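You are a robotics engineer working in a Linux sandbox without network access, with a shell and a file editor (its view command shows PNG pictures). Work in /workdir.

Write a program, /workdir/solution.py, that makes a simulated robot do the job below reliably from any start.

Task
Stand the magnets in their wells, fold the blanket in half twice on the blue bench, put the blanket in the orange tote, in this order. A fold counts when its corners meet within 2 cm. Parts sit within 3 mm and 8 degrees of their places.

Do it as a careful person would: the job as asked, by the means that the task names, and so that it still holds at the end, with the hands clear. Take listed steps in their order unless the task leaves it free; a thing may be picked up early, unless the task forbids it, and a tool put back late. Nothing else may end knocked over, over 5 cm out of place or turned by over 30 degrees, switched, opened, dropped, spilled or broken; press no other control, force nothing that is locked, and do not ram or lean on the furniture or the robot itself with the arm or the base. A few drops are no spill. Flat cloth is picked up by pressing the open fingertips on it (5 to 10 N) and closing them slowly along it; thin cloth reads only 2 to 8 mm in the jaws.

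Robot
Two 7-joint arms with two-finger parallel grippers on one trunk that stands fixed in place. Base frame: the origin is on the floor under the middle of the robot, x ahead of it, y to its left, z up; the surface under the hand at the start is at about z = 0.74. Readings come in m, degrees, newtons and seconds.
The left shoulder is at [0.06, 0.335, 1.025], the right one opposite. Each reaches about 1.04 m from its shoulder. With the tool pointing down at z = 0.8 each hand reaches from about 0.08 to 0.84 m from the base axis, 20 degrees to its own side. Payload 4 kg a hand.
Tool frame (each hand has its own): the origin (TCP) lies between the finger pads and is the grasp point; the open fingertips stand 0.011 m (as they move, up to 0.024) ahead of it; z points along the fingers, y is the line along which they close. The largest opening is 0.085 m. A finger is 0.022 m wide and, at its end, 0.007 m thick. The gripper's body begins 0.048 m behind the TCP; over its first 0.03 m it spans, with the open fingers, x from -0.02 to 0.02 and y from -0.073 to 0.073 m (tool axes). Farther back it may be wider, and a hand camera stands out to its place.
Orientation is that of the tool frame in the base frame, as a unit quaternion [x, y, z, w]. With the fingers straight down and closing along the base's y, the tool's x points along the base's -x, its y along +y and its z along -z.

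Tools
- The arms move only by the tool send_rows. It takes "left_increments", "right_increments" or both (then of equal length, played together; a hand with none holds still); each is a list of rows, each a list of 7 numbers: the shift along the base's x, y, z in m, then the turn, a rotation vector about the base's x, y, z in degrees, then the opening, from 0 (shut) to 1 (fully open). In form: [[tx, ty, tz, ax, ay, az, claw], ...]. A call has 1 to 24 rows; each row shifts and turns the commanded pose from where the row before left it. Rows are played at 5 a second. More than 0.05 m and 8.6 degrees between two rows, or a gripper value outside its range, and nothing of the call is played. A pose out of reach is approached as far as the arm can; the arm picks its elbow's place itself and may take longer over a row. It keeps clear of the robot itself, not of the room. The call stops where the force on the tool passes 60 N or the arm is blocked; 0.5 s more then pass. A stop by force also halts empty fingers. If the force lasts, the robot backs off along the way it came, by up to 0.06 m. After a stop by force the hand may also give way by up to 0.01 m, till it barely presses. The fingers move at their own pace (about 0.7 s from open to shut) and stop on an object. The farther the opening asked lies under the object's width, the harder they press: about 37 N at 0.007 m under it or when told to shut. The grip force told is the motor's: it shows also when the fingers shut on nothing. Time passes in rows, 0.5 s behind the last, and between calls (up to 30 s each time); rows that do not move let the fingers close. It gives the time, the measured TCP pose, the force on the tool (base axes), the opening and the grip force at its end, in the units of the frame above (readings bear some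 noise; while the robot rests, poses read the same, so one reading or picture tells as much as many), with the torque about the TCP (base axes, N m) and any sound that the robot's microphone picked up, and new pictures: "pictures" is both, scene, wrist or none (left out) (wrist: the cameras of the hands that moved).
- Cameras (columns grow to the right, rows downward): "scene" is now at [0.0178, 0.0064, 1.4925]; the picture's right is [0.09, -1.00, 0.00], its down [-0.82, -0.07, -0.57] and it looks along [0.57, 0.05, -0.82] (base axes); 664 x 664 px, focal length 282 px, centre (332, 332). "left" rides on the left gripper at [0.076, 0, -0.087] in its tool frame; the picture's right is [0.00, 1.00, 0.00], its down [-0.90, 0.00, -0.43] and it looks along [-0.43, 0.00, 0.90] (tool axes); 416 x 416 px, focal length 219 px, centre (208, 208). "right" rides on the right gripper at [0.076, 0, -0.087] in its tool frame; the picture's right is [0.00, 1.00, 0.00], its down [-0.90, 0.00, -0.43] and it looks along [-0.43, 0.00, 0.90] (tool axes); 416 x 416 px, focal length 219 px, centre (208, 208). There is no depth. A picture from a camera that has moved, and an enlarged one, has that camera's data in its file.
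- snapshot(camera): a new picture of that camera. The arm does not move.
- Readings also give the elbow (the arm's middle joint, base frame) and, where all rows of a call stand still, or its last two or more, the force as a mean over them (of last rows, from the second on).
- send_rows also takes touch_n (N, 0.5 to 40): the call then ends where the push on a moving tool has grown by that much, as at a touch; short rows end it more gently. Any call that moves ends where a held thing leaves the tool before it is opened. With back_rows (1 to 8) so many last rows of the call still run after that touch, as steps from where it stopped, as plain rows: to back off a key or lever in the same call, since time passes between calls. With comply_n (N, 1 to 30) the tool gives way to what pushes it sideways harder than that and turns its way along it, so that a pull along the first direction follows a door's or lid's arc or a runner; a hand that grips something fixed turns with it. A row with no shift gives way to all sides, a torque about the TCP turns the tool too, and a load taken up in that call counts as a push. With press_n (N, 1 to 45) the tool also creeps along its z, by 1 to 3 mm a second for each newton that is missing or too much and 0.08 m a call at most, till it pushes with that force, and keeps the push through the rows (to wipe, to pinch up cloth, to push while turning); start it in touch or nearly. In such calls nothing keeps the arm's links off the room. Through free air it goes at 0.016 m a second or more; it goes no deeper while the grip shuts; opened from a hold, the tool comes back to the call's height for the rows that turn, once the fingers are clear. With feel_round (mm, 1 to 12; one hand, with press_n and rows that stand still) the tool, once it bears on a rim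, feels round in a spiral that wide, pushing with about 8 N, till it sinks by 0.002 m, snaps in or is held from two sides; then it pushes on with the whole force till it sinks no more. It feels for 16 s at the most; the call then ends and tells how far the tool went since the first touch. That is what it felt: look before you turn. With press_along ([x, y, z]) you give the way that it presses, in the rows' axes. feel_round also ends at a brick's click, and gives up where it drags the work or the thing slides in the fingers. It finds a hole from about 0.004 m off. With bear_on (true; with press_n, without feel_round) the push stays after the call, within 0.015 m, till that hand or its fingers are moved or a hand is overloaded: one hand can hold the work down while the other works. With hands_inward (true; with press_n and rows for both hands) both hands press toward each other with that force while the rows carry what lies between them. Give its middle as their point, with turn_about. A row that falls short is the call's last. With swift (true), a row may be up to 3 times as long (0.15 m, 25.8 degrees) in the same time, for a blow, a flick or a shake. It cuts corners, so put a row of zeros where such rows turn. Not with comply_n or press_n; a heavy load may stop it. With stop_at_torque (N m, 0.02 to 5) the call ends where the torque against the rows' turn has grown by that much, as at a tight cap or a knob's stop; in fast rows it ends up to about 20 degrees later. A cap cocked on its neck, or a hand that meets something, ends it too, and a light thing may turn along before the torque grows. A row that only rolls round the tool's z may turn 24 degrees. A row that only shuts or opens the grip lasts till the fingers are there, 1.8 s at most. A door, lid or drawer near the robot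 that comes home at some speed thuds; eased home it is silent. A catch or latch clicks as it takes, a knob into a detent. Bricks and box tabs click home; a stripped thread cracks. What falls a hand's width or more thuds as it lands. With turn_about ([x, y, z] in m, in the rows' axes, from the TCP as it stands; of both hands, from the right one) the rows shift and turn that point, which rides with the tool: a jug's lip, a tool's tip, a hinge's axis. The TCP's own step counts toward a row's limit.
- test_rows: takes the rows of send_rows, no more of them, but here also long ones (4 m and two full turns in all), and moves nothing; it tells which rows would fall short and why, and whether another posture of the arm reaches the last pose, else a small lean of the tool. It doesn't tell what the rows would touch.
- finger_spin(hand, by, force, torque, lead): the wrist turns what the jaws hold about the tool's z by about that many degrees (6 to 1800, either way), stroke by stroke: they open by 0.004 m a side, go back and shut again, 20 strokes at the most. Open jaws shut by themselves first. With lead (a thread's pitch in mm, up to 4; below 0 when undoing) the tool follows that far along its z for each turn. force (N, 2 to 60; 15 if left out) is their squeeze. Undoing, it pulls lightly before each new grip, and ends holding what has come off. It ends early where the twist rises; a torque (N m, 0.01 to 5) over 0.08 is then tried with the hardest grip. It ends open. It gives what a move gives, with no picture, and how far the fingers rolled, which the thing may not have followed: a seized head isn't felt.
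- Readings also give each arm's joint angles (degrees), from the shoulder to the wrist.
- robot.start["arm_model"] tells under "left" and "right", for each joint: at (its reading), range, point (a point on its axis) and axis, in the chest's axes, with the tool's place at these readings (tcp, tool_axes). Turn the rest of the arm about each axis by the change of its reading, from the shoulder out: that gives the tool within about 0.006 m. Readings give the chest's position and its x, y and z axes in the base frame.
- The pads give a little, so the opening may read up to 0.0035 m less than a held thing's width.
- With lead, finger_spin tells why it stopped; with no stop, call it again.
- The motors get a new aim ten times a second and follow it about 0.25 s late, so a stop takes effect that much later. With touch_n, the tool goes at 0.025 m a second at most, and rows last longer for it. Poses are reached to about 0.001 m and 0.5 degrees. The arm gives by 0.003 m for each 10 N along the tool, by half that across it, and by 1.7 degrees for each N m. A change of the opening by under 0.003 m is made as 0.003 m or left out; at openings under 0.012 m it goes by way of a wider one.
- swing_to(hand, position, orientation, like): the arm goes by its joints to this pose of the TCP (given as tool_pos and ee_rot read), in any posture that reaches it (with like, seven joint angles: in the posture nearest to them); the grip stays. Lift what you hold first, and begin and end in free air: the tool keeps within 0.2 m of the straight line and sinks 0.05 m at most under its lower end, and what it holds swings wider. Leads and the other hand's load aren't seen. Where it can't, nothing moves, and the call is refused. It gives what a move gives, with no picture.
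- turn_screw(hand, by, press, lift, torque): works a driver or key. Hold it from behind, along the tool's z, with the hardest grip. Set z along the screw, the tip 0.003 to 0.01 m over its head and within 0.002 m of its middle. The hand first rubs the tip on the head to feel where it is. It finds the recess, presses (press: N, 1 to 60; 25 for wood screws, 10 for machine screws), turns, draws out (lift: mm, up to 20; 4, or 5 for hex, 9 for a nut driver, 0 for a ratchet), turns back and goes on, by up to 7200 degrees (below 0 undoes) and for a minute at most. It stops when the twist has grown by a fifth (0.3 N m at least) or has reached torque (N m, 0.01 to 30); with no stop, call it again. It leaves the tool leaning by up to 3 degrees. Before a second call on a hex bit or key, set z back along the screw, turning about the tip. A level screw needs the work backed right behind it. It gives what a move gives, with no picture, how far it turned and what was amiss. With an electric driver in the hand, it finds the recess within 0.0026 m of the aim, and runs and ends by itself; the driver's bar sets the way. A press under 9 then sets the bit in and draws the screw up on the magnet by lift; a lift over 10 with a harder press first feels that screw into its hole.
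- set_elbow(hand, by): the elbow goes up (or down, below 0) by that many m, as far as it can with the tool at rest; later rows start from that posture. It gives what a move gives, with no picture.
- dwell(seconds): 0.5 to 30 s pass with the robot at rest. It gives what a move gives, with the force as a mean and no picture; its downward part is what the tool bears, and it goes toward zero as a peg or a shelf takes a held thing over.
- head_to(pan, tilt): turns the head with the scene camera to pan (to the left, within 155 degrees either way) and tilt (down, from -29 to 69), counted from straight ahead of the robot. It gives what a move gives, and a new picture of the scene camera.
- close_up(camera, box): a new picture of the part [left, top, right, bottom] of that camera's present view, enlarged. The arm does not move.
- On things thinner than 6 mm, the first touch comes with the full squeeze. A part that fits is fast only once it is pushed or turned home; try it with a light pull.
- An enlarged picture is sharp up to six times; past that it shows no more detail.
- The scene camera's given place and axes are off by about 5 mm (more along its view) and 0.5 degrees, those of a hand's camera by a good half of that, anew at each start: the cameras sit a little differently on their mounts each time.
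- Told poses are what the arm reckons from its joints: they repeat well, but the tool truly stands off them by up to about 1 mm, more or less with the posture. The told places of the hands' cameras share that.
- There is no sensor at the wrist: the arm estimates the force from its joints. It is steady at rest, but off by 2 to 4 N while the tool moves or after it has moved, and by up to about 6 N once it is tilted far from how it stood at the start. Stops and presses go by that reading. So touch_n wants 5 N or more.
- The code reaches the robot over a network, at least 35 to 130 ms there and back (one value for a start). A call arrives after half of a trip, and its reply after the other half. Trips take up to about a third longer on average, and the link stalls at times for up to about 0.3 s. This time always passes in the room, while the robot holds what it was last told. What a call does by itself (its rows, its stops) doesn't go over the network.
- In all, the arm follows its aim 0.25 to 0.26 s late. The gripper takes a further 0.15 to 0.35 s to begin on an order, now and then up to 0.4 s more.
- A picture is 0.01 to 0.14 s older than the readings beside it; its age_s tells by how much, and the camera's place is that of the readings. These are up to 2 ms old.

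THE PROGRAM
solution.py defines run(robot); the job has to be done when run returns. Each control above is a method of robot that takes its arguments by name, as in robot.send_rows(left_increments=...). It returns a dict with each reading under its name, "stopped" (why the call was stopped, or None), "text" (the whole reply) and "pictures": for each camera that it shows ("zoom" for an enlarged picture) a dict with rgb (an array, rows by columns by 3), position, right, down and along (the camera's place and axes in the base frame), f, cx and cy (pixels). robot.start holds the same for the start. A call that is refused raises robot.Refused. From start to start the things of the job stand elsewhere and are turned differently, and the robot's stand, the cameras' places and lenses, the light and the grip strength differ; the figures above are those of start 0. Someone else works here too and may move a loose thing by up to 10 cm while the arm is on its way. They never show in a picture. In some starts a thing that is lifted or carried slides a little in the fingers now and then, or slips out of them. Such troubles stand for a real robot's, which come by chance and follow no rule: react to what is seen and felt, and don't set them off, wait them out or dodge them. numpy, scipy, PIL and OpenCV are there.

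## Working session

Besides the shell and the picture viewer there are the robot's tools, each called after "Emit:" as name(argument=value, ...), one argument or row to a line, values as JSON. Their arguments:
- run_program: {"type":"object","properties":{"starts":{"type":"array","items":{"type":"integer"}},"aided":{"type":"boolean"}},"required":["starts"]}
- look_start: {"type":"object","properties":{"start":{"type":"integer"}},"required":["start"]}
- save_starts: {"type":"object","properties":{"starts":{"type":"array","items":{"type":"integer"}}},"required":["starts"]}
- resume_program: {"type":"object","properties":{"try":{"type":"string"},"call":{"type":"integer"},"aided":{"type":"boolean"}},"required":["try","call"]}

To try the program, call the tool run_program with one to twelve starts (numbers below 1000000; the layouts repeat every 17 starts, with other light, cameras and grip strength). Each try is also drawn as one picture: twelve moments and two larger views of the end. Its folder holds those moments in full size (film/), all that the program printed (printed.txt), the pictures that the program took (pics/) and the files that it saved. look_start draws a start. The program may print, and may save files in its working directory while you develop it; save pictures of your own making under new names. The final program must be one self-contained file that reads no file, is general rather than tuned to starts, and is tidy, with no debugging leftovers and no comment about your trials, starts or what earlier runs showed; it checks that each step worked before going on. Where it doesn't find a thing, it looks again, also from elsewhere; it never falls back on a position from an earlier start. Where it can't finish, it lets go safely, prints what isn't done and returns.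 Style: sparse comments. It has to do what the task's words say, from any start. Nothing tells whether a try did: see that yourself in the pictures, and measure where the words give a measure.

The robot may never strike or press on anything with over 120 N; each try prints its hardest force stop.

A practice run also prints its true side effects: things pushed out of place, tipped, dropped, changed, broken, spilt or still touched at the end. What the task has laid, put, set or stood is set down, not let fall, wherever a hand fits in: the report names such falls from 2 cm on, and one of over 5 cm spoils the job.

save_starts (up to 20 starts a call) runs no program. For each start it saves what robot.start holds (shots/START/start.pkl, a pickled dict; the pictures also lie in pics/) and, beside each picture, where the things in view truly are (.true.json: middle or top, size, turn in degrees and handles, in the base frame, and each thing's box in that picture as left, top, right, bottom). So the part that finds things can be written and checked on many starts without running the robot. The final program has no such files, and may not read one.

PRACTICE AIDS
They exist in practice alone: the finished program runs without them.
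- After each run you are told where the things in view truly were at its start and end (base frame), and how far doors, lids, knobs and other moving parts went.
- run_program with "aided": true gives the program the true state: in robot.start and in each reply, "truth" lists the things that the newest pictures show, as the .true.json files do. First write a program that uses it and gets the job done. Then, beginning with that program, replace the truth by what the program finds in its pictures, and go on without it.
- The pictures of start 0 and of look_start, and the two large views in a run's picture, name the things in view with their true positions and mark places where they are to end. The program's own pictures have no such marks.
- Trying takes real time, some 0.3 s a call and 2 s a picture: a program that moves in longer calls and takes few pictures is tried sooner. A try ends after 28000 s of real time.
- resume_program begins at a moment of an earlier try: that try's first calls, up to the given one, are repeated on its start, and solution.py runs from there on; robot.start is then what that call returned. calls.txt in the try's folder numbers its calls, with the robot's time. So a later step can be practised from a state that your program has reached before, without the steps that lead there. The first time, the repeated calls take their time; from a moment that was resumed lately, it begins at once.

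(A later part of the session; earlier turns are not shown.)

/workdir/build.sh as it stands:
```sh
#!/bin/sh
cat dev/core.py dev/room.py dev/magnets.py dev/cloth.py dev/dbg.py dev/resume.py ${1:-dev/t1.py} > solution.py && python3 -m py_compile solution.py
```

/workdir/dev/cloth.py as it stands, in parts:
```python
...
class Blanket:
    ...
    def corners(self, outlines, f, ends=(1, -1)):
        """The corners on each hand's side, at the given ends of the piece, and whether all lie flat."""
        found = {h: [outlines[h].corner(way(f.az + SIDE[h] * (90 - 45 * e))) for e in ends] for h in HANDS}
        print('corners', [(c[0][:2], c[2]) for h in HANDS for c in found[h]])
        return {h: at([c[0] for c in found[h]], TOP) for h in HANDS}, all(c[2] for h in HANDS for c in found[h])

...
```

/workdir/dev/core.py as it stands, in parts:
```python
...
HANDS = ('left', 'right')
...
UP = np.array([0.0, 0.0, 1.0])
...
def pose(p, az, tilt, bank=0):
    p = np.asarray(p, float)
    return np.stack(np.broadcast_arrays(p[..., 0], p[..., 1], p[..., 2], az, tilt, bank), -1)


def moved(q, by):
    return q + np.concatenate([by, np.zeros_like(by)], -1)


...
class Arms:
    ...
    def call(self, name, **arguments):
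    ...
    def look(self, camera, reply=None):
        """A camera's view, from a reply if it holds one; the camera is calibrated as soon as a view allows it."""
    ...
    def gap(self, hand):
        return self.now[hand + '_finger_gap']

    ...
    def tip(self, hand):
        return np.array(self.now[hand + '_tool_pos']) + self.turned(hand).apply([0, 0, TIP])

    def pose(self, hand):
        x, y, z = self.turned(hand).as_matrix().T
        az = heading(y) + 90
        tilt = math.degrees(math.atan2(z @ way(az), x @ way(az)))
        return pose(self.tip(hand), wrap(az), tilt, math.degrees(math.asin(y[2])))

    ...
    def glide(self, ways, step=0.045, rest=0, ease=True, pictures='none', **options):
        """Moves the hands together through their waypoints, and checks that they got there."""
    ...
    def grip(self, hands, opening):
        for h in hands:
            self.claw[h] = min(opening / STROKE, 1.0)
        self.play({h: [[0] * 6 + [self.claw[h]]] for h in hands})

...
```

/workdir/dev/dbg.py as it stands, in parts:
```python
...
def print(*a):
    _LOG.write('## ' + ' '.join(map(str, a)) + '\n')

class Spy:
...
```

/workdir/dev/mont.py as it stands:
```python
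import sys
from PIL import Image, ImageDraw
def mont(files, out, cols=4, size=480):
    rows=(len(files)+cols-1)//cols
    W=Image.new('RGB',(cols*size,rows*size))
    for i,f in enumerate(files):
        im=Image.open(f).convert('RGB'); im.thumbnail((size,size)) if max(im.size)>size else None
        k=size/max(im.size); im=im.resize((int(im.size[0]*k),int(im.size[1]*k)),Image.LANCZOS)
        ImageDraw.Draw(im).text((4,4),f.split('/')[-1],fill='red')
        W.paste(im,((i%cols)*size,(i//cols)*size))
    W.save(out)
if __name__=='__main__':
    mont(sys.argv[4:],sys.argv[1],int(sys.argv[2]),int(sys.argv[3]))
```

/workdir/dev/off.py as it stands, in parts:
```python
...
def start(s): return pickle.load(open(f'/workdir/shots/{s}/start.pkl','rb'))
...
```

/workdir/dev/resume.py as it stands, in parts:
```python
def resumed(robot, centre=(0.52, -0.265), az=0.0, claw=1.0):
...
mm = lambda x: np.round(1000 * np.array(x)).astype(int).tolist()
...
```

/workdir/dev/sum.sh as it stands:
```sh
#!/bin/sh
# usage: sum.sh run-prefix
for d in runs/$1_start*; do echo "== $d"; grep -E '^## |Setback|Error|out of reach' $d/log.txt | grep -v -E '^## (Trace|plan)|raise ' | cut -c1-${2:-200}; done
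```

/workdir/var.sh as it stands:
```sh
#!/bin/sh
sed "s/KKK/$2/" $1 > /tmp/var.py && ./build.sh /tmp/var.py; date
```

Emit:
resume_program(
  try="044_start1",
  call=118,
  aided=true,
)

```text
start 1: the program ran to its end; ended at 366 s after 5 calls; force stops 0; side effects: none; picture: runs/045_start1/film.png
truly, at the start (base frame, m): magnet middle [0.575, -0.422, 0.757], turned 58.0 degrees; magnet middle [0.352, -0.42, 0.757], turned 84.0 degrees; magnet middle [0.464, -0.437, 0.757], turned -59.0 degrees; magnet middle [0.646, -0.451, 0.757], turned -143.0 degrees; magnet middle [0.78, -0.303, 0.757], turned -150.0 degrees; blanket middle [0.621, 0.149, 0.76], its own corners [[0.463, 0.176, 0.741], [0.582, 0.106, 0.741], [0.682, 0.225, 0.746], [0.626, 0.102, 0.741]], 23% lying open; blue bench top [0.625, 0.234, 0.74], turned 90.0 degrees; orange tote top [0.548, -0.265, 0.744], turned -90.0 degrees; spool washer middle [0.56, -0.585, 0.745], turned -90.0 degrees; small wire spool middle [0.45, -0.628, 0.769], turned -90.0 degrees; tote middle [0.52, -0.265, 0.756], turned -90.0 degrees; brake disc middle [0.56, -0.66, 0.745], turned -90.0 degrees; brake spring middle [0.61, -0.725, 0.75], turned -90.0 degrees; wing nut middle [0.61, -0.795, 0.75], turned -90.0 degrees
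truly, at the end (base frame, m): magnet middle [0.575, -0.422, 0.757], turned 58.0 degrees; magnet middle [0.352, -0.42, 0.757], turned 84.0 degrees; magnet middle [0.646, -0.451, 0.757], turned -143.0 degrees; magnet middle [0.78, -0.303, 0.757], turned -150.0 degrees; blanket middle [0.53, 0.034, 0.745], its own corners [[0.414, 0.104, 0.741], [0.423, 0.113, 0.742], [0.425, 0.131, 0.742], [0.427, 0.127, 0.741]], 26% lying open; tote middle [0.52, -0.265, 0.756], turned -90.0 degrees
```

```bash
cd /workdir; sh dev/sum.sh 045 260; tail -6 runs/045_start1/calls.txt; python3 dev/mont.py v/a.png 4 450 $(ls runs/045_start1/pics/*.png | tail -4)
```

```text
== runs/045_start1
## {'tilts': (25, 0), 'open': 0.026}
## strain [[0.0, 0.0, 0.0, 0.0], [0.01, 0.02, 0.0, 0.0]] [[[15.0, 15.0], [45.0, -15.0], [45.0, -15.0], [25.0, -15.0]], [[10.0, -30.0], [10.0, 0.0], [10.0, 0.0], [0.0, 0.0]]]
## HANG [[-6, 127, 27], [11, 116, 27], [12, 115, 16], [8, 116, 17]] worst 24 [0.0027, 0.0024] 0.937
## LAID [[147, 120, 1], [156, 110, 3], [174, 109, 2], [169, 106, 1]] worst 29 [0.0024, 0.0024] 0.772
## OPEN [[152, 119, 1], [160, 110, 2], [178, 108, 2], [174, 106, 1]] worst 29 [0.0255, 0.0265] 0.772
## FREE [[152, 119, 1], [160, 110, 2], [178, 108, 2], [174, 106, 1]] worst 29 [0.0255, 0.0265] 0.772
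## [ 0.5325 -0.0475  0.752 ]
118 353.1 s send_rows
119 353.4 s snapshot
120 356.5 s send_rows
121 361.2 s send_rows
122 363.1 s send_rows
123 366.1 s send_rows
```

View /workdir/v/a.png

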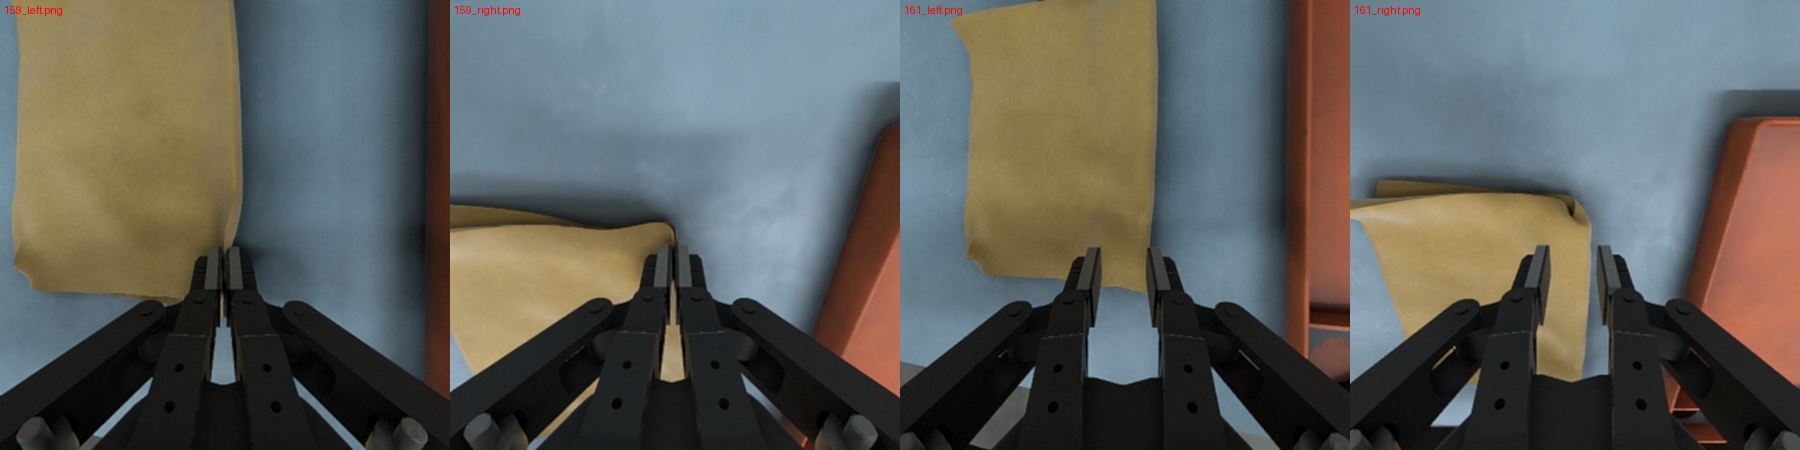

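```bash
cd /workdir && cat > dev/t18.py <<'EOF'

def run(robot):
    robot = Spy(robot)
    try:
        arms, bench = resumed(robot, claw=0)
        def show(name):
            print(name, arms.now['time'], [(arms.gap(h), arms.now[h + '_grasp_force']) for h in HANDS])
        show('start'); print(robot.start['text'])
        arms.call('dwell', seconds=2); show('dwell')
        arms.grip(HANDS, 0); show('shut again'); print(arms.now['text'])
        arms.grip(HANDS, 0.0005); show('0.5mm')
        arms.grip(HANDS, 0); show('shut')
        arms.grip(HANDS, 0.004); show('4mm')
        arms.grip(HANDS, 0); show('shut')
        arms.grip(HANDS, 0.008); show('8mm')
        arms.grip(HANDS, 0); show('shut')
        arms.grip(HANDS, 0.014); show('14mm')
        arms.grip(HANDS, 0); show('shut')
        arms.grip(HANDS, 0.02); show('20mm')
        arms.grip(HANDS, 0); show('shut')
        arms.call('dwell', seconds=1); show('dwell')
        arms.glide({h: [moved(arms.pose(h), 0.18 * UP)] for h in HANDS}, step=0.03, rest=3); show('hang')
        print(mm(arms.tip('left')[2] - robot.corners()[:, 2]))
    except Exception:
        print(_tb.format_exc())
        arms.look('scene')
EOF
./var.sh dev/t18.py "dict()"; sed -n 108,116p runs/033_start1/calls.txt
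```

```text
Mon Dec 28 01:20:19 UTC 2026
108 320.8 s send_rows
109 324.3 s send_rows
110 324.3 s snapshot
111 326.1 s send_rows
112 336.6 s send_rows
113 337.8 s send_rows
114 343.1 s send_rows
115 346.8 s send_rows
116 348.0 s send_rows
```

Emit:
resume_program(
  try="033_start1",
  call=112,
  aided=true,
)

```text
start 1: the program ran to its end; ended at 375 s after 14 calls; force stops 0; side effects: spark blanket is still touched; picture: runs/046_start1/film.png
truly, at the start (base frame, m): magnet middle [0.575, -0.422, 0.757], turned 58.0 degrees; magnet middle [0.352, -0.42, 0.757], turned 84.0 degrees; magnet middle [0.464, -0.437, 0.757], turned -59.0 degrees; magnet middle [0.646, -0.451, 0.757], turned -143.0 degrees; magnet middle [0.78, -0.303, 0.757], turned -150.0 degrees; blanket middle [0.621, 0.149, 0.76], its own corners [[0.463, 0.176, 0.741], [0.582, 0.106, 0.741], [0.682, 0.225, 0.746], [0.626, 0.102, 0.741]], 23% lying open; blue bench top [0.625, 0.234, 0.74], turned 90.0 degrees; orange tote top [0.548, -0.265, 0.744], turned -90.0 degrees; spool washer middle [0.56, -0.585, 0.745], turned -90.0 degrees; small wire spool middle [0.45, -0.628, 0.769], turned -90.0 degrees; tote middle [0.52, -0.265, 0.756], turned -90.0 degrees; brake disc middle [0.56, -0.66, 0.745], turned -90.0 degrees; brake spring middle [0.61, -0.725, 0.75], turned -90.0 degrees; wing nut middle [0.61, -0.795, 0.75], turned -90.0 degrees
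truly, at the end (base frame, m): magnet middle [0.352, -0.42, 0.757], turned 84.0 degrees; magnet middle [0.78, -0.303, 0.757], turned -150.0 degrees; blanket middle [0.458, 0.086, 0.841], its own corners [[0.339, 0.079, 0.763], [0.352, 0.096, 0.768], [0.346, 0.085, 0.756], [0.347, 0.082, 0.759]], 5% lying open; blue bench top [0.625, 0.234, 0.74], turned 90.0 degrees; tote middle [0.52, -0.265, 0.756], turned -90.0 degrees; firebrick liner middle [0.64, 0.474, 0.803], turned -90.0 degrees
```

```bash
cd /workdir; grep -v '^\[' runs/046_start1/log.txt | grep -v '^     c' | cut -c1-200
```

```text
## start 336.6 [(0.0054, 4.4), (0.0041, 4.6)]
## time: 336.6
left_tool_pos: [0.5544, 0.0878, 0.7662]
left_ee_rot: [1.0, 0.016, -0.001, 0.0]
left_ft_force: [0.0, 0.3, 6.8]
left_mean force: [0.12, 0.3, 7.63]
left_ft_torque: [0.07, 0.05, -0.04]
left_finger_gap: 0.0054
left_grasp_force: 4.4
left_joint angles: [21.9, 50.8, -7.0, 83.1, 7.3, 46.6, -33.3]
left_elbow: [0.364, 0.2129, 1.2912]
right_tool_pos: [0.3687, 0.0831, 0.7687]
right_ee_rot: [0.975, 0.014, 0.22, -0.006]
right_ft_force: [-0.6, 0.2, 7.4]
right_mean force: [-0.78, -0.51, 8.04]
right_ft_torque: [0.11, -0.45, 0.12]
right_finger_gap: 0.0041
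right_grasp_force: 4.6
right_joint angles: [74.8, 44.7, 12.4, 107.5, 40.5, 21.9, -102.1]
right_elbow: [0.1431, -0.0449, 1.323]
left joints allow a turn about the tool's z of: [250.0, -180.0]
right joints allow a turn about the tool's z of: [130.0, -300.0]
chest position: [-0.0001, 0.0, 1.0247]
chest axes: [[1.0, 0.0, 0.0002], [0.0, 1.0, 0.0], [-0.0002, 0.0, 1.0]]
head pan, tilt: [-14.2, 52.0]
## dwell 339.2 [(0.0054, 4.1), (0.0041, 4.6)]
## shut again 340.0 [(0.0054, 4.3), (0.0041, 5.0)]
## time: 340.0
left_tool_pos: [0.5544, 0.0878, 0.7662]
left_ee_rot: [1.0, 0.016, -0.001, 0.0]
left_ft_force: [-0.1, 0.2, 6.9]
left_mean force: [-0.1, 0.29, 6.93]
left_ft_torque: [0.08, 0.03, -0.04]
left_finger_gap: 0.0054
left_grasp_force: 4.3
left_joint angles: [21.9, 50.8, -7.0, 83.1, 7.3, 46.6, -33.3]
left_elbow: [0.364, 0.2129, 1.2912]
right_tool_pos: [0.3687, 0.0831, 0.7687]
right_ee_rot: [0.975, 0.014, 0.22, -0.006]
right_ft_force: [-0.6, 0.2, 7.4]
right_mean force: [-0.63, 0.17, 7.42]
right_ft_torque: [0.11, -0.45, 0.13]
right_finger_gap: 0.0041
right_grasp_force: 5.0
right_joint angles: [74.8, 44.7, 12.4, 107.5, 40.5, 21.9, -102.1]
right_elbow: [0.1431, -0.0449, 1.323]
left joints allow a turn about the tool's z of: [250.0, -180.0]
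right joints allow a turn about the tool's z of: [130.0, -300.0]
chest position: [-0.0001, 0.0, 1.0247]
chest axes: [[1.0, 0.0, 0.0002], [0.0, 1.0, 0.0], [-0.0002, 0.0, 1.0]]
head pan, tilt: [-14.2, 52.0]
## 0.5mm 345.5 [(0.0054, 4.7), (0.0041, 4.3)]
## shut 351.1 [(0.0054, 4.6), (0.0041, 4.8)]
## 4mm 352.7 [(0.0051, 4.5), (0.0044, 1.3)]
## shut 358.3 [(0.0051, 4.1), (0.0027, 30.8)]
## 8mm 359.4 [(0.0088, 0.0), (0.0082, 0.2)]
## shut 360.8 [(0.0044, 21.4), (0.0031, 23.1)]
## 14mm 362.0 [(0.0143, 0.1), (0.0139, 0.0)]
## shut 363.7 [(0.0044, 31.3), (0.0031, 31.2)]
## 20mm 364.9 [(0.0204, 0.1), (0.0201, 0.0)]
## shut 370.4 [(0.0048, 31.1), (0.0037, 10.1)]
## dwell 371.9 [(0.0048, 30.4), (0.0037, 9.6)]
## hang 375.1 [(0.0044, 30.2), (0.0037, 10.2)]
## [154, 149, 161, 158]
```

```bash
cd /workdir && ls dev && wc -l dev/*.py && cat dev/core.py
```

```text
base0.py
base1.py
bench_truth.py
chk_plan.py
cloth.py
cloth_old.py
cloth_v2.py
cloth_v3.py
cloth_v4.py
core.py
core_v2.py
dbg.py
e1.py
e2.py
e3.py
e4.py
e5.py
e6.py
lg.sh
magnets.py
mont.py
off.py
resume.py
room.py
sum.sh
t1.py
t10.py
t11.py
t12.py
t13.py
t14.py
t15.py
t16.py
t17.py
t18.py
t2.py
t3.py
t4.py
t5.py
t6.py
t7.py
t8.py
t9.py
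    47 dev/base0.py
   105 dev/base1.py
    23 dev/bench_truth.py
    27 dev/chk_plan.py
   550 dev/cloth.py
   423 dev/cloth_old.py
   580 dev/cloth_v2.py
   594 dev/cloth_v3.py
   573 dev/cloth_v4.py
   450 dev/core.py
   323 dev/core_v2.py
    33 dev/dbg.py
    30 dev/e1.py
    26 dev/e2.py
    56 dev/e3.py
    39 dev/e4.py
    36 dev/e5.py
    44 dev/e6.py
   234 dev/magnets.py
    13 dev/mont.py
    22 dev/off.py
    20 dev/resume.py
   139 dev/room.py
    16 dev/t1.py
    38 dev/t10.py
    43 dev/t11.py
    15 dev/t12.py
    12 dev/t13.py
    45 dev/t14.py
    37 dev/t15.py
    39 dev/t16.py
    32 dev/t17.py
    26 dev/t18.py
    18 dev/t2.py
    14 dev/t3.py
    46 dev/t4.py
    25 dev/t5.py
    41 dev/t6.py
    57 dev/t7.py
    27 dev/t8.py
    26 dev/t9.py
  4944 total
"""Stand the magnets in their wells, fold the blanket twice, and lay it in the tote."""
import collections
import itertools
import math

import cv2
import numpy as np
from scipy import ndimage, optimize
from scipy.spatial.transform import Rotation

HANDS = ('left', 'right')
SIDE = {'left': 1, 'right': -1}
OTHER = {'left': 'right', 'right': 'left'}
UP = np.array([0.0, 0.0, 1.0])

SHOULDER = {h: np.array([0.06, 0.335 * SIDE[h], 1.025]) for h in HANDS}
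UPPER_ARM, FOREARM, WRIST_TO_TIP = 0.421, 0.314, 0.333
TIP = 0.024
STROKE = 0.085
TOP = 0.74
BENCH_TINT = np.array([0.75, 0.91, 1.0])


class Setback(Exception):
    """A step did not work out."""


# ---------------------------------------------------------------- geometry
# A pose is [x, y, z, heading, tilt, bank]: the place of the shut fingertips, the way the hand's
# camera faces, and how far the fingers point from straight down to that way and to its right.

def norm(v):
    return np.linalg.norm(v, axis=-1)


def unit(v):
    return v / norm(v)[..., None]


def way(degrees):
    a = np.radians(degrees)
    return np.stack([np.cos(a), np.sin(a), np.zeros_like(a)], -1)


def heading(v):
    return np.degrees(np.arctan2(v[..., 1], v[..., 0]))


def wrap(degrees):
    return (degrees + 180) % 360 - 180


def at(p, z):
    q = np.array(p, float)
    q[..., 2] = z
    return q


class Frame:
    """A place and a way on the bench top; several at once if they are arrays."""

    def __init__(self, origin, az):
        self.origin, self.az = origin, np.asarray(az, float)
        self.ahead, self.left = way(az), way(az + 90)

    def __call__(self, ahead, left=0.0, up=0.0):
        return self.origin + ahead * self.ahead + left * self.left + up * UP

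    def __getitem__(self, index):
        return Frame(self.origin[index], self.az[index])

    def shifted(self, ahead, up=0.0):
        return Frame(self(ahead, 0, up), self.az)

    def local(self, points):
        d = points[..., :3] - self.origin
        return d @ self.ahead, d @ self.left


def grid(centre, radius, cell):
    ticks = np.arange(-radius, radius, cell)
    return centre + np.stack([*np.meshgrid(ticks, ticks, indexing='ij'), np.zeros((len(ticks),) * 2)], -1)


def pose(p, az, tilt, bank=0):
    p = np.asarray(p, float)
    return np.stack(np.broadcast_arrays(p[..., 0], p[..., 1], p[..., 2], az, tilt, bank), -1)


def moved(q, by):
    return q + np.concatenate([by, np.zeros_like(by)], -1)


def axes(q):
    t, b = np.radians(q[..., 4:5]), np.radians(q[..., 5:6])
    f, down = way(q[..., 3]), way(q[..., 3] - 90) * np.sin(b) - UP * np.cos(b)
    x, z = f * np.cos(t) - down * np.sin(t), f * np.sin(t) + down * np.cos(t)
    return x, np.cross(z, x), z


def rotation(q):
    return Rotation.from_matrix(np.stack(axes(q), -1))


def outward(hand, p):
    return heading(p[..., :3] - SHOULDER[hand])


def joints(hand, q):
    """Wrist and raised elbow for a pose."""
    wrist = q[..., :3] - WRIST_TO_TIP * axes(q)[2]
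    span = norm(wrist - SHOULDER[hand])[..., None]
    along = (wrist - SHOULDER[hand]) / span
    foot = np.clip((UPPER_ARM ** 2 - FOREARM ** 2 + span ** 2) / (2 * span), 0, UPPER_ARM)
    lift = unit(UP - along[..., 2:] * along)
    return wrist, SHOULDER[hand] + foot * along + np.sqrt(UPPER_ARM ** 2 - foot ** 2) * lift


def posture(hand, q):
    """Rough joint angles for a pose, with the elbow up."""
    wrist, elbow = joints(hand, q)
    az = outward(hand, wrist)
    upper, fore, tool = (math.degrees(math.atan2(v @ way(az), v[2])) % 360
                         for v in (elbow - SHOULDER[hand], wrist - elbow, axes(q)[2]))
    roll = SIDE[hand] * (az - heading(axes(q)[1]) - 90)
    return [float(wrap(a)) for a in (-SIDE[hand] * az, upper, 0, fore - upper, 0, max(wrap(tool - fore), 10), roll)]


def strain(hand, q):
    """0 where the arm is at ease, 1 near the end of a joint's range."""
    wrist, elbow = joints(hand, q)
    span = norm(wrist - SHOULDER[hand])
    bend = np.degrees(np.arccos(np.clip((unit(wrist - elbow) * axes(q)[2]).sum(-1), -1, 1)))
    turn = np.abs(wrap(q[..., 3] - outward(hand, wrist)))
    parts = [(span - 0.63) / 0.09, (span - 0.7) / 0.01, (0.36 - span) / 0.09, (bend - 85) / 27, (turn - 100) / 50]
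    return sum(np.maximum(p, 0) ** 2 for p in parts)


def straightness(hand, q):
    """Grows as the wrist nears its straight posture, where it may flip over."""
    wrist, elbow = joints(hand, q)
    out = way(outward(hand, wrist))
    fore, tool = (np.degrees(np.arctan2((v * out).sum(-1), -v[..., 2])) for v in (wrist - elbow, axes(q)[2]))
    return (np.maximum(20 - (fore - tool), 0) / 50) ** 2


def choices(hand, p, az=None, tilt=25, tilts=(0, 40), swing=0, roll=0):
    """Poses at each point p round the wished heading and tilt, and their costs."""
    p = np.asarray(p, float)
    az = outward(hand, p) if az is None else np.broadcast_to(az, p.shape[:-1])
    grid = np.meshgrid(np.arange(-swing, swing + 1, 15), np.arange(tilts[0], tilts[1] + 1, 10 if roll else 5),
                       np.arange(-roll, roll + 1, 15))
    turns, leans, rolls = (a.ravel() for a in grid)
    q = pose(p[..., None, :], az[..., None] + turns, leans, rolls)
    return q, strain(hand, q) + straightness(hand, q) + (turns / 150) ** 2 + ((leans - tilt) / 80) ** 2 + (rolls / 45) ** 2


def pick(poses, index):
    return np.take_along_axis(poses, index[..., None, None], -2)[..., 0, :]


def easiest(hand, p, *wishes, **freedom):
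    """The least strained of the choices, and its cost."""
    q, cost = choices(hand, p, *wishes, **freedom)
    return pick(q, cost.argmin(-1)), cost.min(-1)


HAND_BALLS = np.array([  # tool x, tool y, distance behind the tips, radius
    [0, 0, 0.02, 0.022], [0, 0.04, 0.075, 0.03], [0, -0.04, 0.075, 0.03], [0, 0, 0.13, 0.045],
    [0.076, 0, 0.125, 0.03], [-0.076, 0, 0.125, 0.03], [0.06, 0, 0.175, 0.045],
    [0, 0, 0.2, 0.045], [0, 0, 0.27, 0.045], [0, 0, 0.333, 0.055]])
RADII = np.r_[HAND_BALLS[:, 3], np.full(7, 0.055)]


def balls(hand, q):
    x, y, z = (a[..., None, :] for a in axes(q))
    wrist, elbow = (a[..., None, :] for a in joints(hand, q))
    s = np.array([0.25, 0.5, 0.75, 1.0])[:, None]
    b = HAND_BALLS
    return np.concatenate([q[..., None, :3] + b[:, :1] * x + b[:, 1:2] * y - b[:, 2:3] * z,
                           wrist + s * (elbow - wrist), elbow + s[:3] * (SHOULDER[hand] - elbow)], -2)


def clearance(poses):
    """Free space between the two arms."""
    a, b = (balls(h, poses[h]) for h in HANDS)
    squares = (a * a).sum(-1)[..., :, None] + (b * b).sum(-1)[..., None, :] - 2 * a @ b.swapaxes(-1, -2)
    return (np.sqrt(abs(squares)) - (RADII[:, None] + RADII)).min((-1, -2))


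# ---------------------------------------------------------------- pictures

Patch = collections.namedtuple('Patch', 'middle radius roundness points')


def rings(mask):
    """The outlines of a mask's patches as (column, row), largest first."""
    found = cv2.findContours(mask.astype(np.uint8), cv2.RETR_EXTERNAL, cv2.CHAIN_APPROX_NONE)[0]
    return [ring[:, 0] for ring in sorted(found, key=cv2.contourArea, reverse=True)]


def filled(ring, like):
    return cv2.fillPoly(np.zeros(like.shape, np.uint8), [ring], 1) > 0


class View:
    def __init__(self, picture, gain=1.0, shift=(0, 0, 0)):
        self.rgb = np.asarray(picture['rgb'])
        self.axes = np.array([picture['right'], picture['down'], picture['along']], float)
        self.place = np.asarray(picture['position'], float) + shift @ self.axes
        self.f = picture['f']
        self.centre = np.array([picture['cx'], picture['cy']]) - 0.5
        soft = cv2.GaussianBlur(self.rgb.astype(np.float32), (0, 0), 0.8) * gain + 2
        self.r, self.g, self.b = np.moveaxis(soft, -1, 0)

    def pixel(self, points):
        d = (points - self.place) @ self.axes.T
        return self.centre + self.f * d[..., :2] / np.maximum(d[..., 2:], 1e-3)

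    def shows(self, points, border=6):
        px = self.pixel(points)
        return ((px > border) & (px < self.rgb.shape[0] - border)).all(-1)

    def ray(self, pixels):
        d = (np.asarray(pixels, float) - self.centre) / self.f
        return d @ self.axes[:2] + self.axes[2]

    def ground(self, pixels, z=TOP):
        ray = self.ray(pixels)
        return self.place + ray * (z - self.place[2]) / np.minimum(ray[..., 2:], -0.05)

    def sample(self, image, points, outside=0.0):
        px = self.pixel(points)
        return ndimage.map_coordinates(image.astype(np.float32), [px[..., 1], px[..., 0]], order=1, cval=outside)

    def yellow(self):
        return (self.b < 0.8 * self.g) & (self.g > 0.68 * self.r) & (self.g < 0.99 * self.r) & (self.r > 35)

    def orange(self):
        return (self.g < 0.68 * self.r) & (self.b < 0.9 * self.g) & (self.r > 60)

    def pale_blue(self):
        tinted = (self.r < 0.84 * self.b) & (self.g > 0.83 * self.b) & (self.g < 0.99 * self.b) & (self.g > 65)
        return tinted & (self.g > 0.68 * np.median(self.g[tinted])) if tinted.any() else tinted

    def deep_blue(self):
        return (self.r < 0.6 * self.b) & (self.g < 0.78 * self.b) & (self.b > 45)

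    def patches(self, mask, z):
        """The patches of a mask, laid onto a level."""
        labels, _ = ndimage.label(mask)
        for pixels in ndimage.value_indices(labels, ignore_value=0).values():
            points = self.ground(np.stack(pixels[::-1], -1), z)
            areas = ((points - self.place) @ self.axes[2]) ** 3 / (self.f ** 2 * (self.place[2] - z))
            middle = np.average(points, 0, areas)
            radius = math.sqrt(abs(areas.sum()) / math.pi)
            yield Patch(middle, radius, radius / max(norm(points - middle).max(), radius), points)

    def white_balance(self):
        """Gains that give the bench, the bluest wide surface, its true tint."""
        lit = np.stack([self.r, self.g, self.b], -1)[(self.g > 60) & (self.b < 250)]
        tint = lit[:, 0] / lit[:, 2]
        gain = BENCH_TINT / np.median(lit[tint < 1.08 * np.percentile(tint, 4)], 0)
        return gain / gain[1]

    def mount_error(self, tcp, turn, gap):
        """How far the camera sits off its told place, from the open fingers' outline; None if that is not clear."""
        pads = tcp + turn.apply([[x, s * gap / 2, z] for s in (-1, 1)
                                 for x, z in ((0.011, 0.011), (-0.011, 0.011), (-0.011, -0.02))])
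        px = self.pixel(pads).reshape(2, 3, 2)
        rows = np.arange(int(px[0, 0, 1]) + 14, int(px[0, 1, 1]) + 26)
        edges = []
        for (column, _), s in zip(px[:, 1], (-1, 1)):
            columns = int(column) + s * np.arange(-14, 28)
            strip = self.rgb[rows[:, None], columns].sum(-1).astype(float)
            level = (strip[:, :4].mean(1) + np.percentile(strip, 15, axis=1)) / 2
            first = np.maximum((strip < level[:, None]).argmax(1), 1)
            light, dark = (strip[np.arange(len(rows)), first + k] for k in (-1, 0))
            edges.append(columns[first] - s * (level - dark) / np.maximum(light - dark, 1))

        def misfit(shift):
            outline = self.pixel(pads - shift @ self.axes).reshape(2, 3, 2)
            return np.concatenate([np.interp(rows, p[:, 1], p[:, 0]) - e for p, e in zip(outline, edges)])

        fit = optimize.least_squares(misfit, np.zeros(3), x_scale=0.001, loss='cauchy', f_scale=0.5)
        return fit.x if np.percentile(abs(fit.fun), 90) < 0.8 else None


# ---------------------------------------------------------------- motion

class Arms:
    def __init__(self, robot):
        self.robot = robot
        self.now = robot.start
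        self.claw = {h: 1.0 for h in HANDS}
        self.gain, self.shift = {}, {}
        scene = View(robot.start['pictures']['scene'])
        self.focus = scene.ground(scene.centre)

    def call(self, name, **arguments):
        try:
            reply = getattr(self.robot, name)(**arguments)
        except self.robot.Refused as refusal:
            raise Setback(f'{name} was refused: {refusal}') from refusal
        if 'left_tool_pos' in reply:
            self.now = reply
        return reply

    def look(self, camera, reply=None):
        """A camera's view, from a reply if it holds one; the camera is calibrated as soon as a view allows it."""
        if not reply or camera not in reply['pictures']:
            reply = self.call('snapshot', camera=camera)
        picture = reply['pictures'][camera]
        if camera not in self.gain:
            self.gain[camera] = View(picture).white_balance()
        if camera in HANDS and camera not in self.shift and reply is self.now and self.gap(camera) > STROKE - 0.0005:
            shift = View(picture).mount_error(self.now[camera + '_tool_pos'], self.turned(camera), self.gap(camera))
            print('shift', camera, shift, self.gain[camera])
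            if shift is not None:
                self.shift[camera] = shift
        return View(picture, self.gain[camera], self.shift.get(camera, (0, 0, 0)))

    def gap(self, hand):
        return self.now[hand + '_finger_gap']

    def holds(self, hand):
        return self.claw[hand] == 0 and self.gap(hand) > 0.001

    def turned(self, hand):
        return Rotation.from_quat(self.now[hand + '_ee_rot'])

    def tip(self, hand):
        return np.array(self.now[hand + '_tool_pos']) + self.turned(hand).apply([0, 0, TIP])

    def pose(self, hand):
        x, y, z = self.turned(hand).as_matrix().T
        az = heading(y) + 90
        tilt = math.degrees(math.atan2(z @ way(az), x @ way(az)))
        return pose(self.tip(hand), wrap(az), tilt, math.degrees(math.asin(y[2])))

    def play(self, rows, pictures='none', **options):
        count = len(next(iter(rows.values())))
        for i in range(0, count, 24):
            part = {h + '_increments': np.asarray(r[i:i + 24], float).tolist() for h, r in rows.items()}
            reply = self.call('send_rows', pictures=pictures if i + 24 >= count else 'none', **part, **options)
            if reply['stopped']:
                break
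        return reply

    def route(self, ways, step=0.045, ease=False):
        """Poses of both hands, row by row, along the given waypoints."""
        knots = {}
        for h, points in ways.items():
            k = np.array([self.pose(h), *points])
            out = outward(h, k)
            k[:, 3] = out + wrap(k[:, 3] - out)
            knots[h] = k
        legs = [np.diff(k, axis=0) for k in knots.values()]
        length = np.max([np.maximum(norm(d[:, :3]) / step, norm(d[:, 3:]) / 7.5) for d in legs], 0)
        marks = np.r_[0, np.cumsum(length + 1e-6)]
        pace = np.ones(math.ceil(marks[-1]))
        if ease and len(pace) > 1:
            pace = np.r_[0.25, 0.6, pace[1:], 0.6, 0.25]
        times = np.r_[0, np.cumsum(pace)] / pace.sum() * marks[-1]
        return {h: np.stack([np.interp(times, marks, k[:, i]) for i in range(6)], 1) for h, k in knots.items()}

    def room(self, track):
        """Free space between the arms at each row of a route."""
        return clearance({h: track.get(h, self.pose(h)) for h in HANDS})

    def glide(self, ways, step=0.045, rest=0, ease=True, pictures='none', **options):
        """Moves the hands together through their waypoints, and checks that they got there."""
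        track = self.route(ways, step, ease)
        room = self.room(track)
        if room[1:].min() < min(0.0, room[0] - 0.003):
            raise Setback('the arms would meet')
        rows = {}
        for h, q in track.items():
            turn = Rotation.concatenate([self.turned(h), rotation(q[1:])])
            place = q[:, :3] - turn.apply([0, 0, TIP])
            steps = np.c_[np.diff(place, axis=0), (turn[1:] * turn[:-1].inv()).as_rotvec(degrees=True)]
            steps[:, 3:] /= np.maximum(norm(steps[:, 3:]) / 8.5, 1)[:, None]
            steps = np.r_[steps, np.zeros((rest, 6))]
            rows[h] = np.c_[steps, np.full(len(steps), self.claw[h])]
        reply = self.play(rows, pictures, **options)
        if not options and any(norm(self.tip(h) - q[-1, :3]) > 0.02 for h, q in track.items()):
            raise Setback('a hand did not get to its place')
        return reply

    def go(self, hand, *points, **options):
        return self.glide({hand: points}, **options)

    def view_from(self, hand, *points, rest=0):
        return self.look(hand, self.go(hand, *points, rest=rest, pictures='wrist'))

    def swing(self, hand, q):
        """Goes by the joints, to a posture with the elbow up and the wrist mid-range."""
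        turn = rotation(q)
        self.call('swing_to', hand=hand, position=(q[:3] - turn.apply([0, 0, TIP])).tolist(),
                  orientation=turn.as_quat().tolist(), like=posture(hand, q))
        if norm(self.tip(hand) - q[:3]) > 0.02:
            raise Setback('a hand did not get to its place')

    def at_ease(self, hand):
        angles = self.now[hand + '_joint angles']
        sag = norm(self.now[hand + '_elbow'] - joints(hand, self.pose(hand))[1])
        return sag < 0.12 and angles[5] > 0 and max(abs(angles[2]), abs(angles[4])) < 80

    def grip(self, hands, opening):
        for h in hands:
            self.claw[h] = min(opening / STROKE, 1.0)
        self.play({h: [[0] * 6 + [self.claw[h]]] for h in hands})

    def rest_pose(self, hand):
        p = SHOULDER[hand] + 0.5 * way(outward(hand, self.focus) + SIDE[hand] * 40)
        return pose(at(p, 1.06), outward(hand, p), 25)

    def rise(self, *hands, z=0.88):
        low = {h: [moved(self.pose(h), (z - self.tip(h)[2]) * UP)] for h in hands if self.tip(h)[2] < z - 0.01}
        if low:
            self.glide(low)

    def reach(self, goals, pictures='none'):
        """Takes the open hands to their poses or else their rests; by way of these if they are in each other's way."""
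        for h in HANDS:
            self.claw[h] = 1.0
        goals = {h: goals.get(h, self.rest_pose(h)) for h in HANDS}
        cramped = [h for h in HANDS if not self.at_ease(h)]
        direct = self.room(self.route({h: [goals[h]] for h in HANDS}))
        if cramped or direct.min() < min(0.04, direct[0] - 0.005, direct[-1] - 0.005):
            self.rise(*HANDS)
            for h in sorted(HANDS, key=lambda h: -self.room(self.route({h: [self.rest_pose(h)]})).min()):
                (self.swing if h in cramped else self.go)(h, self.rest_pose(h))
        moving = [h for h in HANDS if norm(self.tip(h) - goals[h][:3]) > 0.005 or self.gap(h) < STROKE - 0.003
                  or (self.turned(h).inv() * rotation(goals[h])).magnitude() > 0.03]
        return self.glide({h: [goals[h]] for h in moving or HANDS}, pictures=pictures)

    def view_at(self, hand, q):
        return self.look(hand, self.reach({hand: q}, 'wrist'))


def eye(hand, centre, height):
    """A pose from which the hand's camera looks down on a point."""
    return easiest(hand, at(centre, TOP + height) - 0.03 * way(outward(hand, centre)), tilts=(0, 70))[0]


def nearer(point):
    """The hand that gets to a point more easily."""
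    return min(HANDS, key=lambda h: easiest(h, point, tilts=(0, 40 + 100 * (point[2] - TOP)))[1]
               + 0.2 * norm(point - SHOULDER[h]))
```

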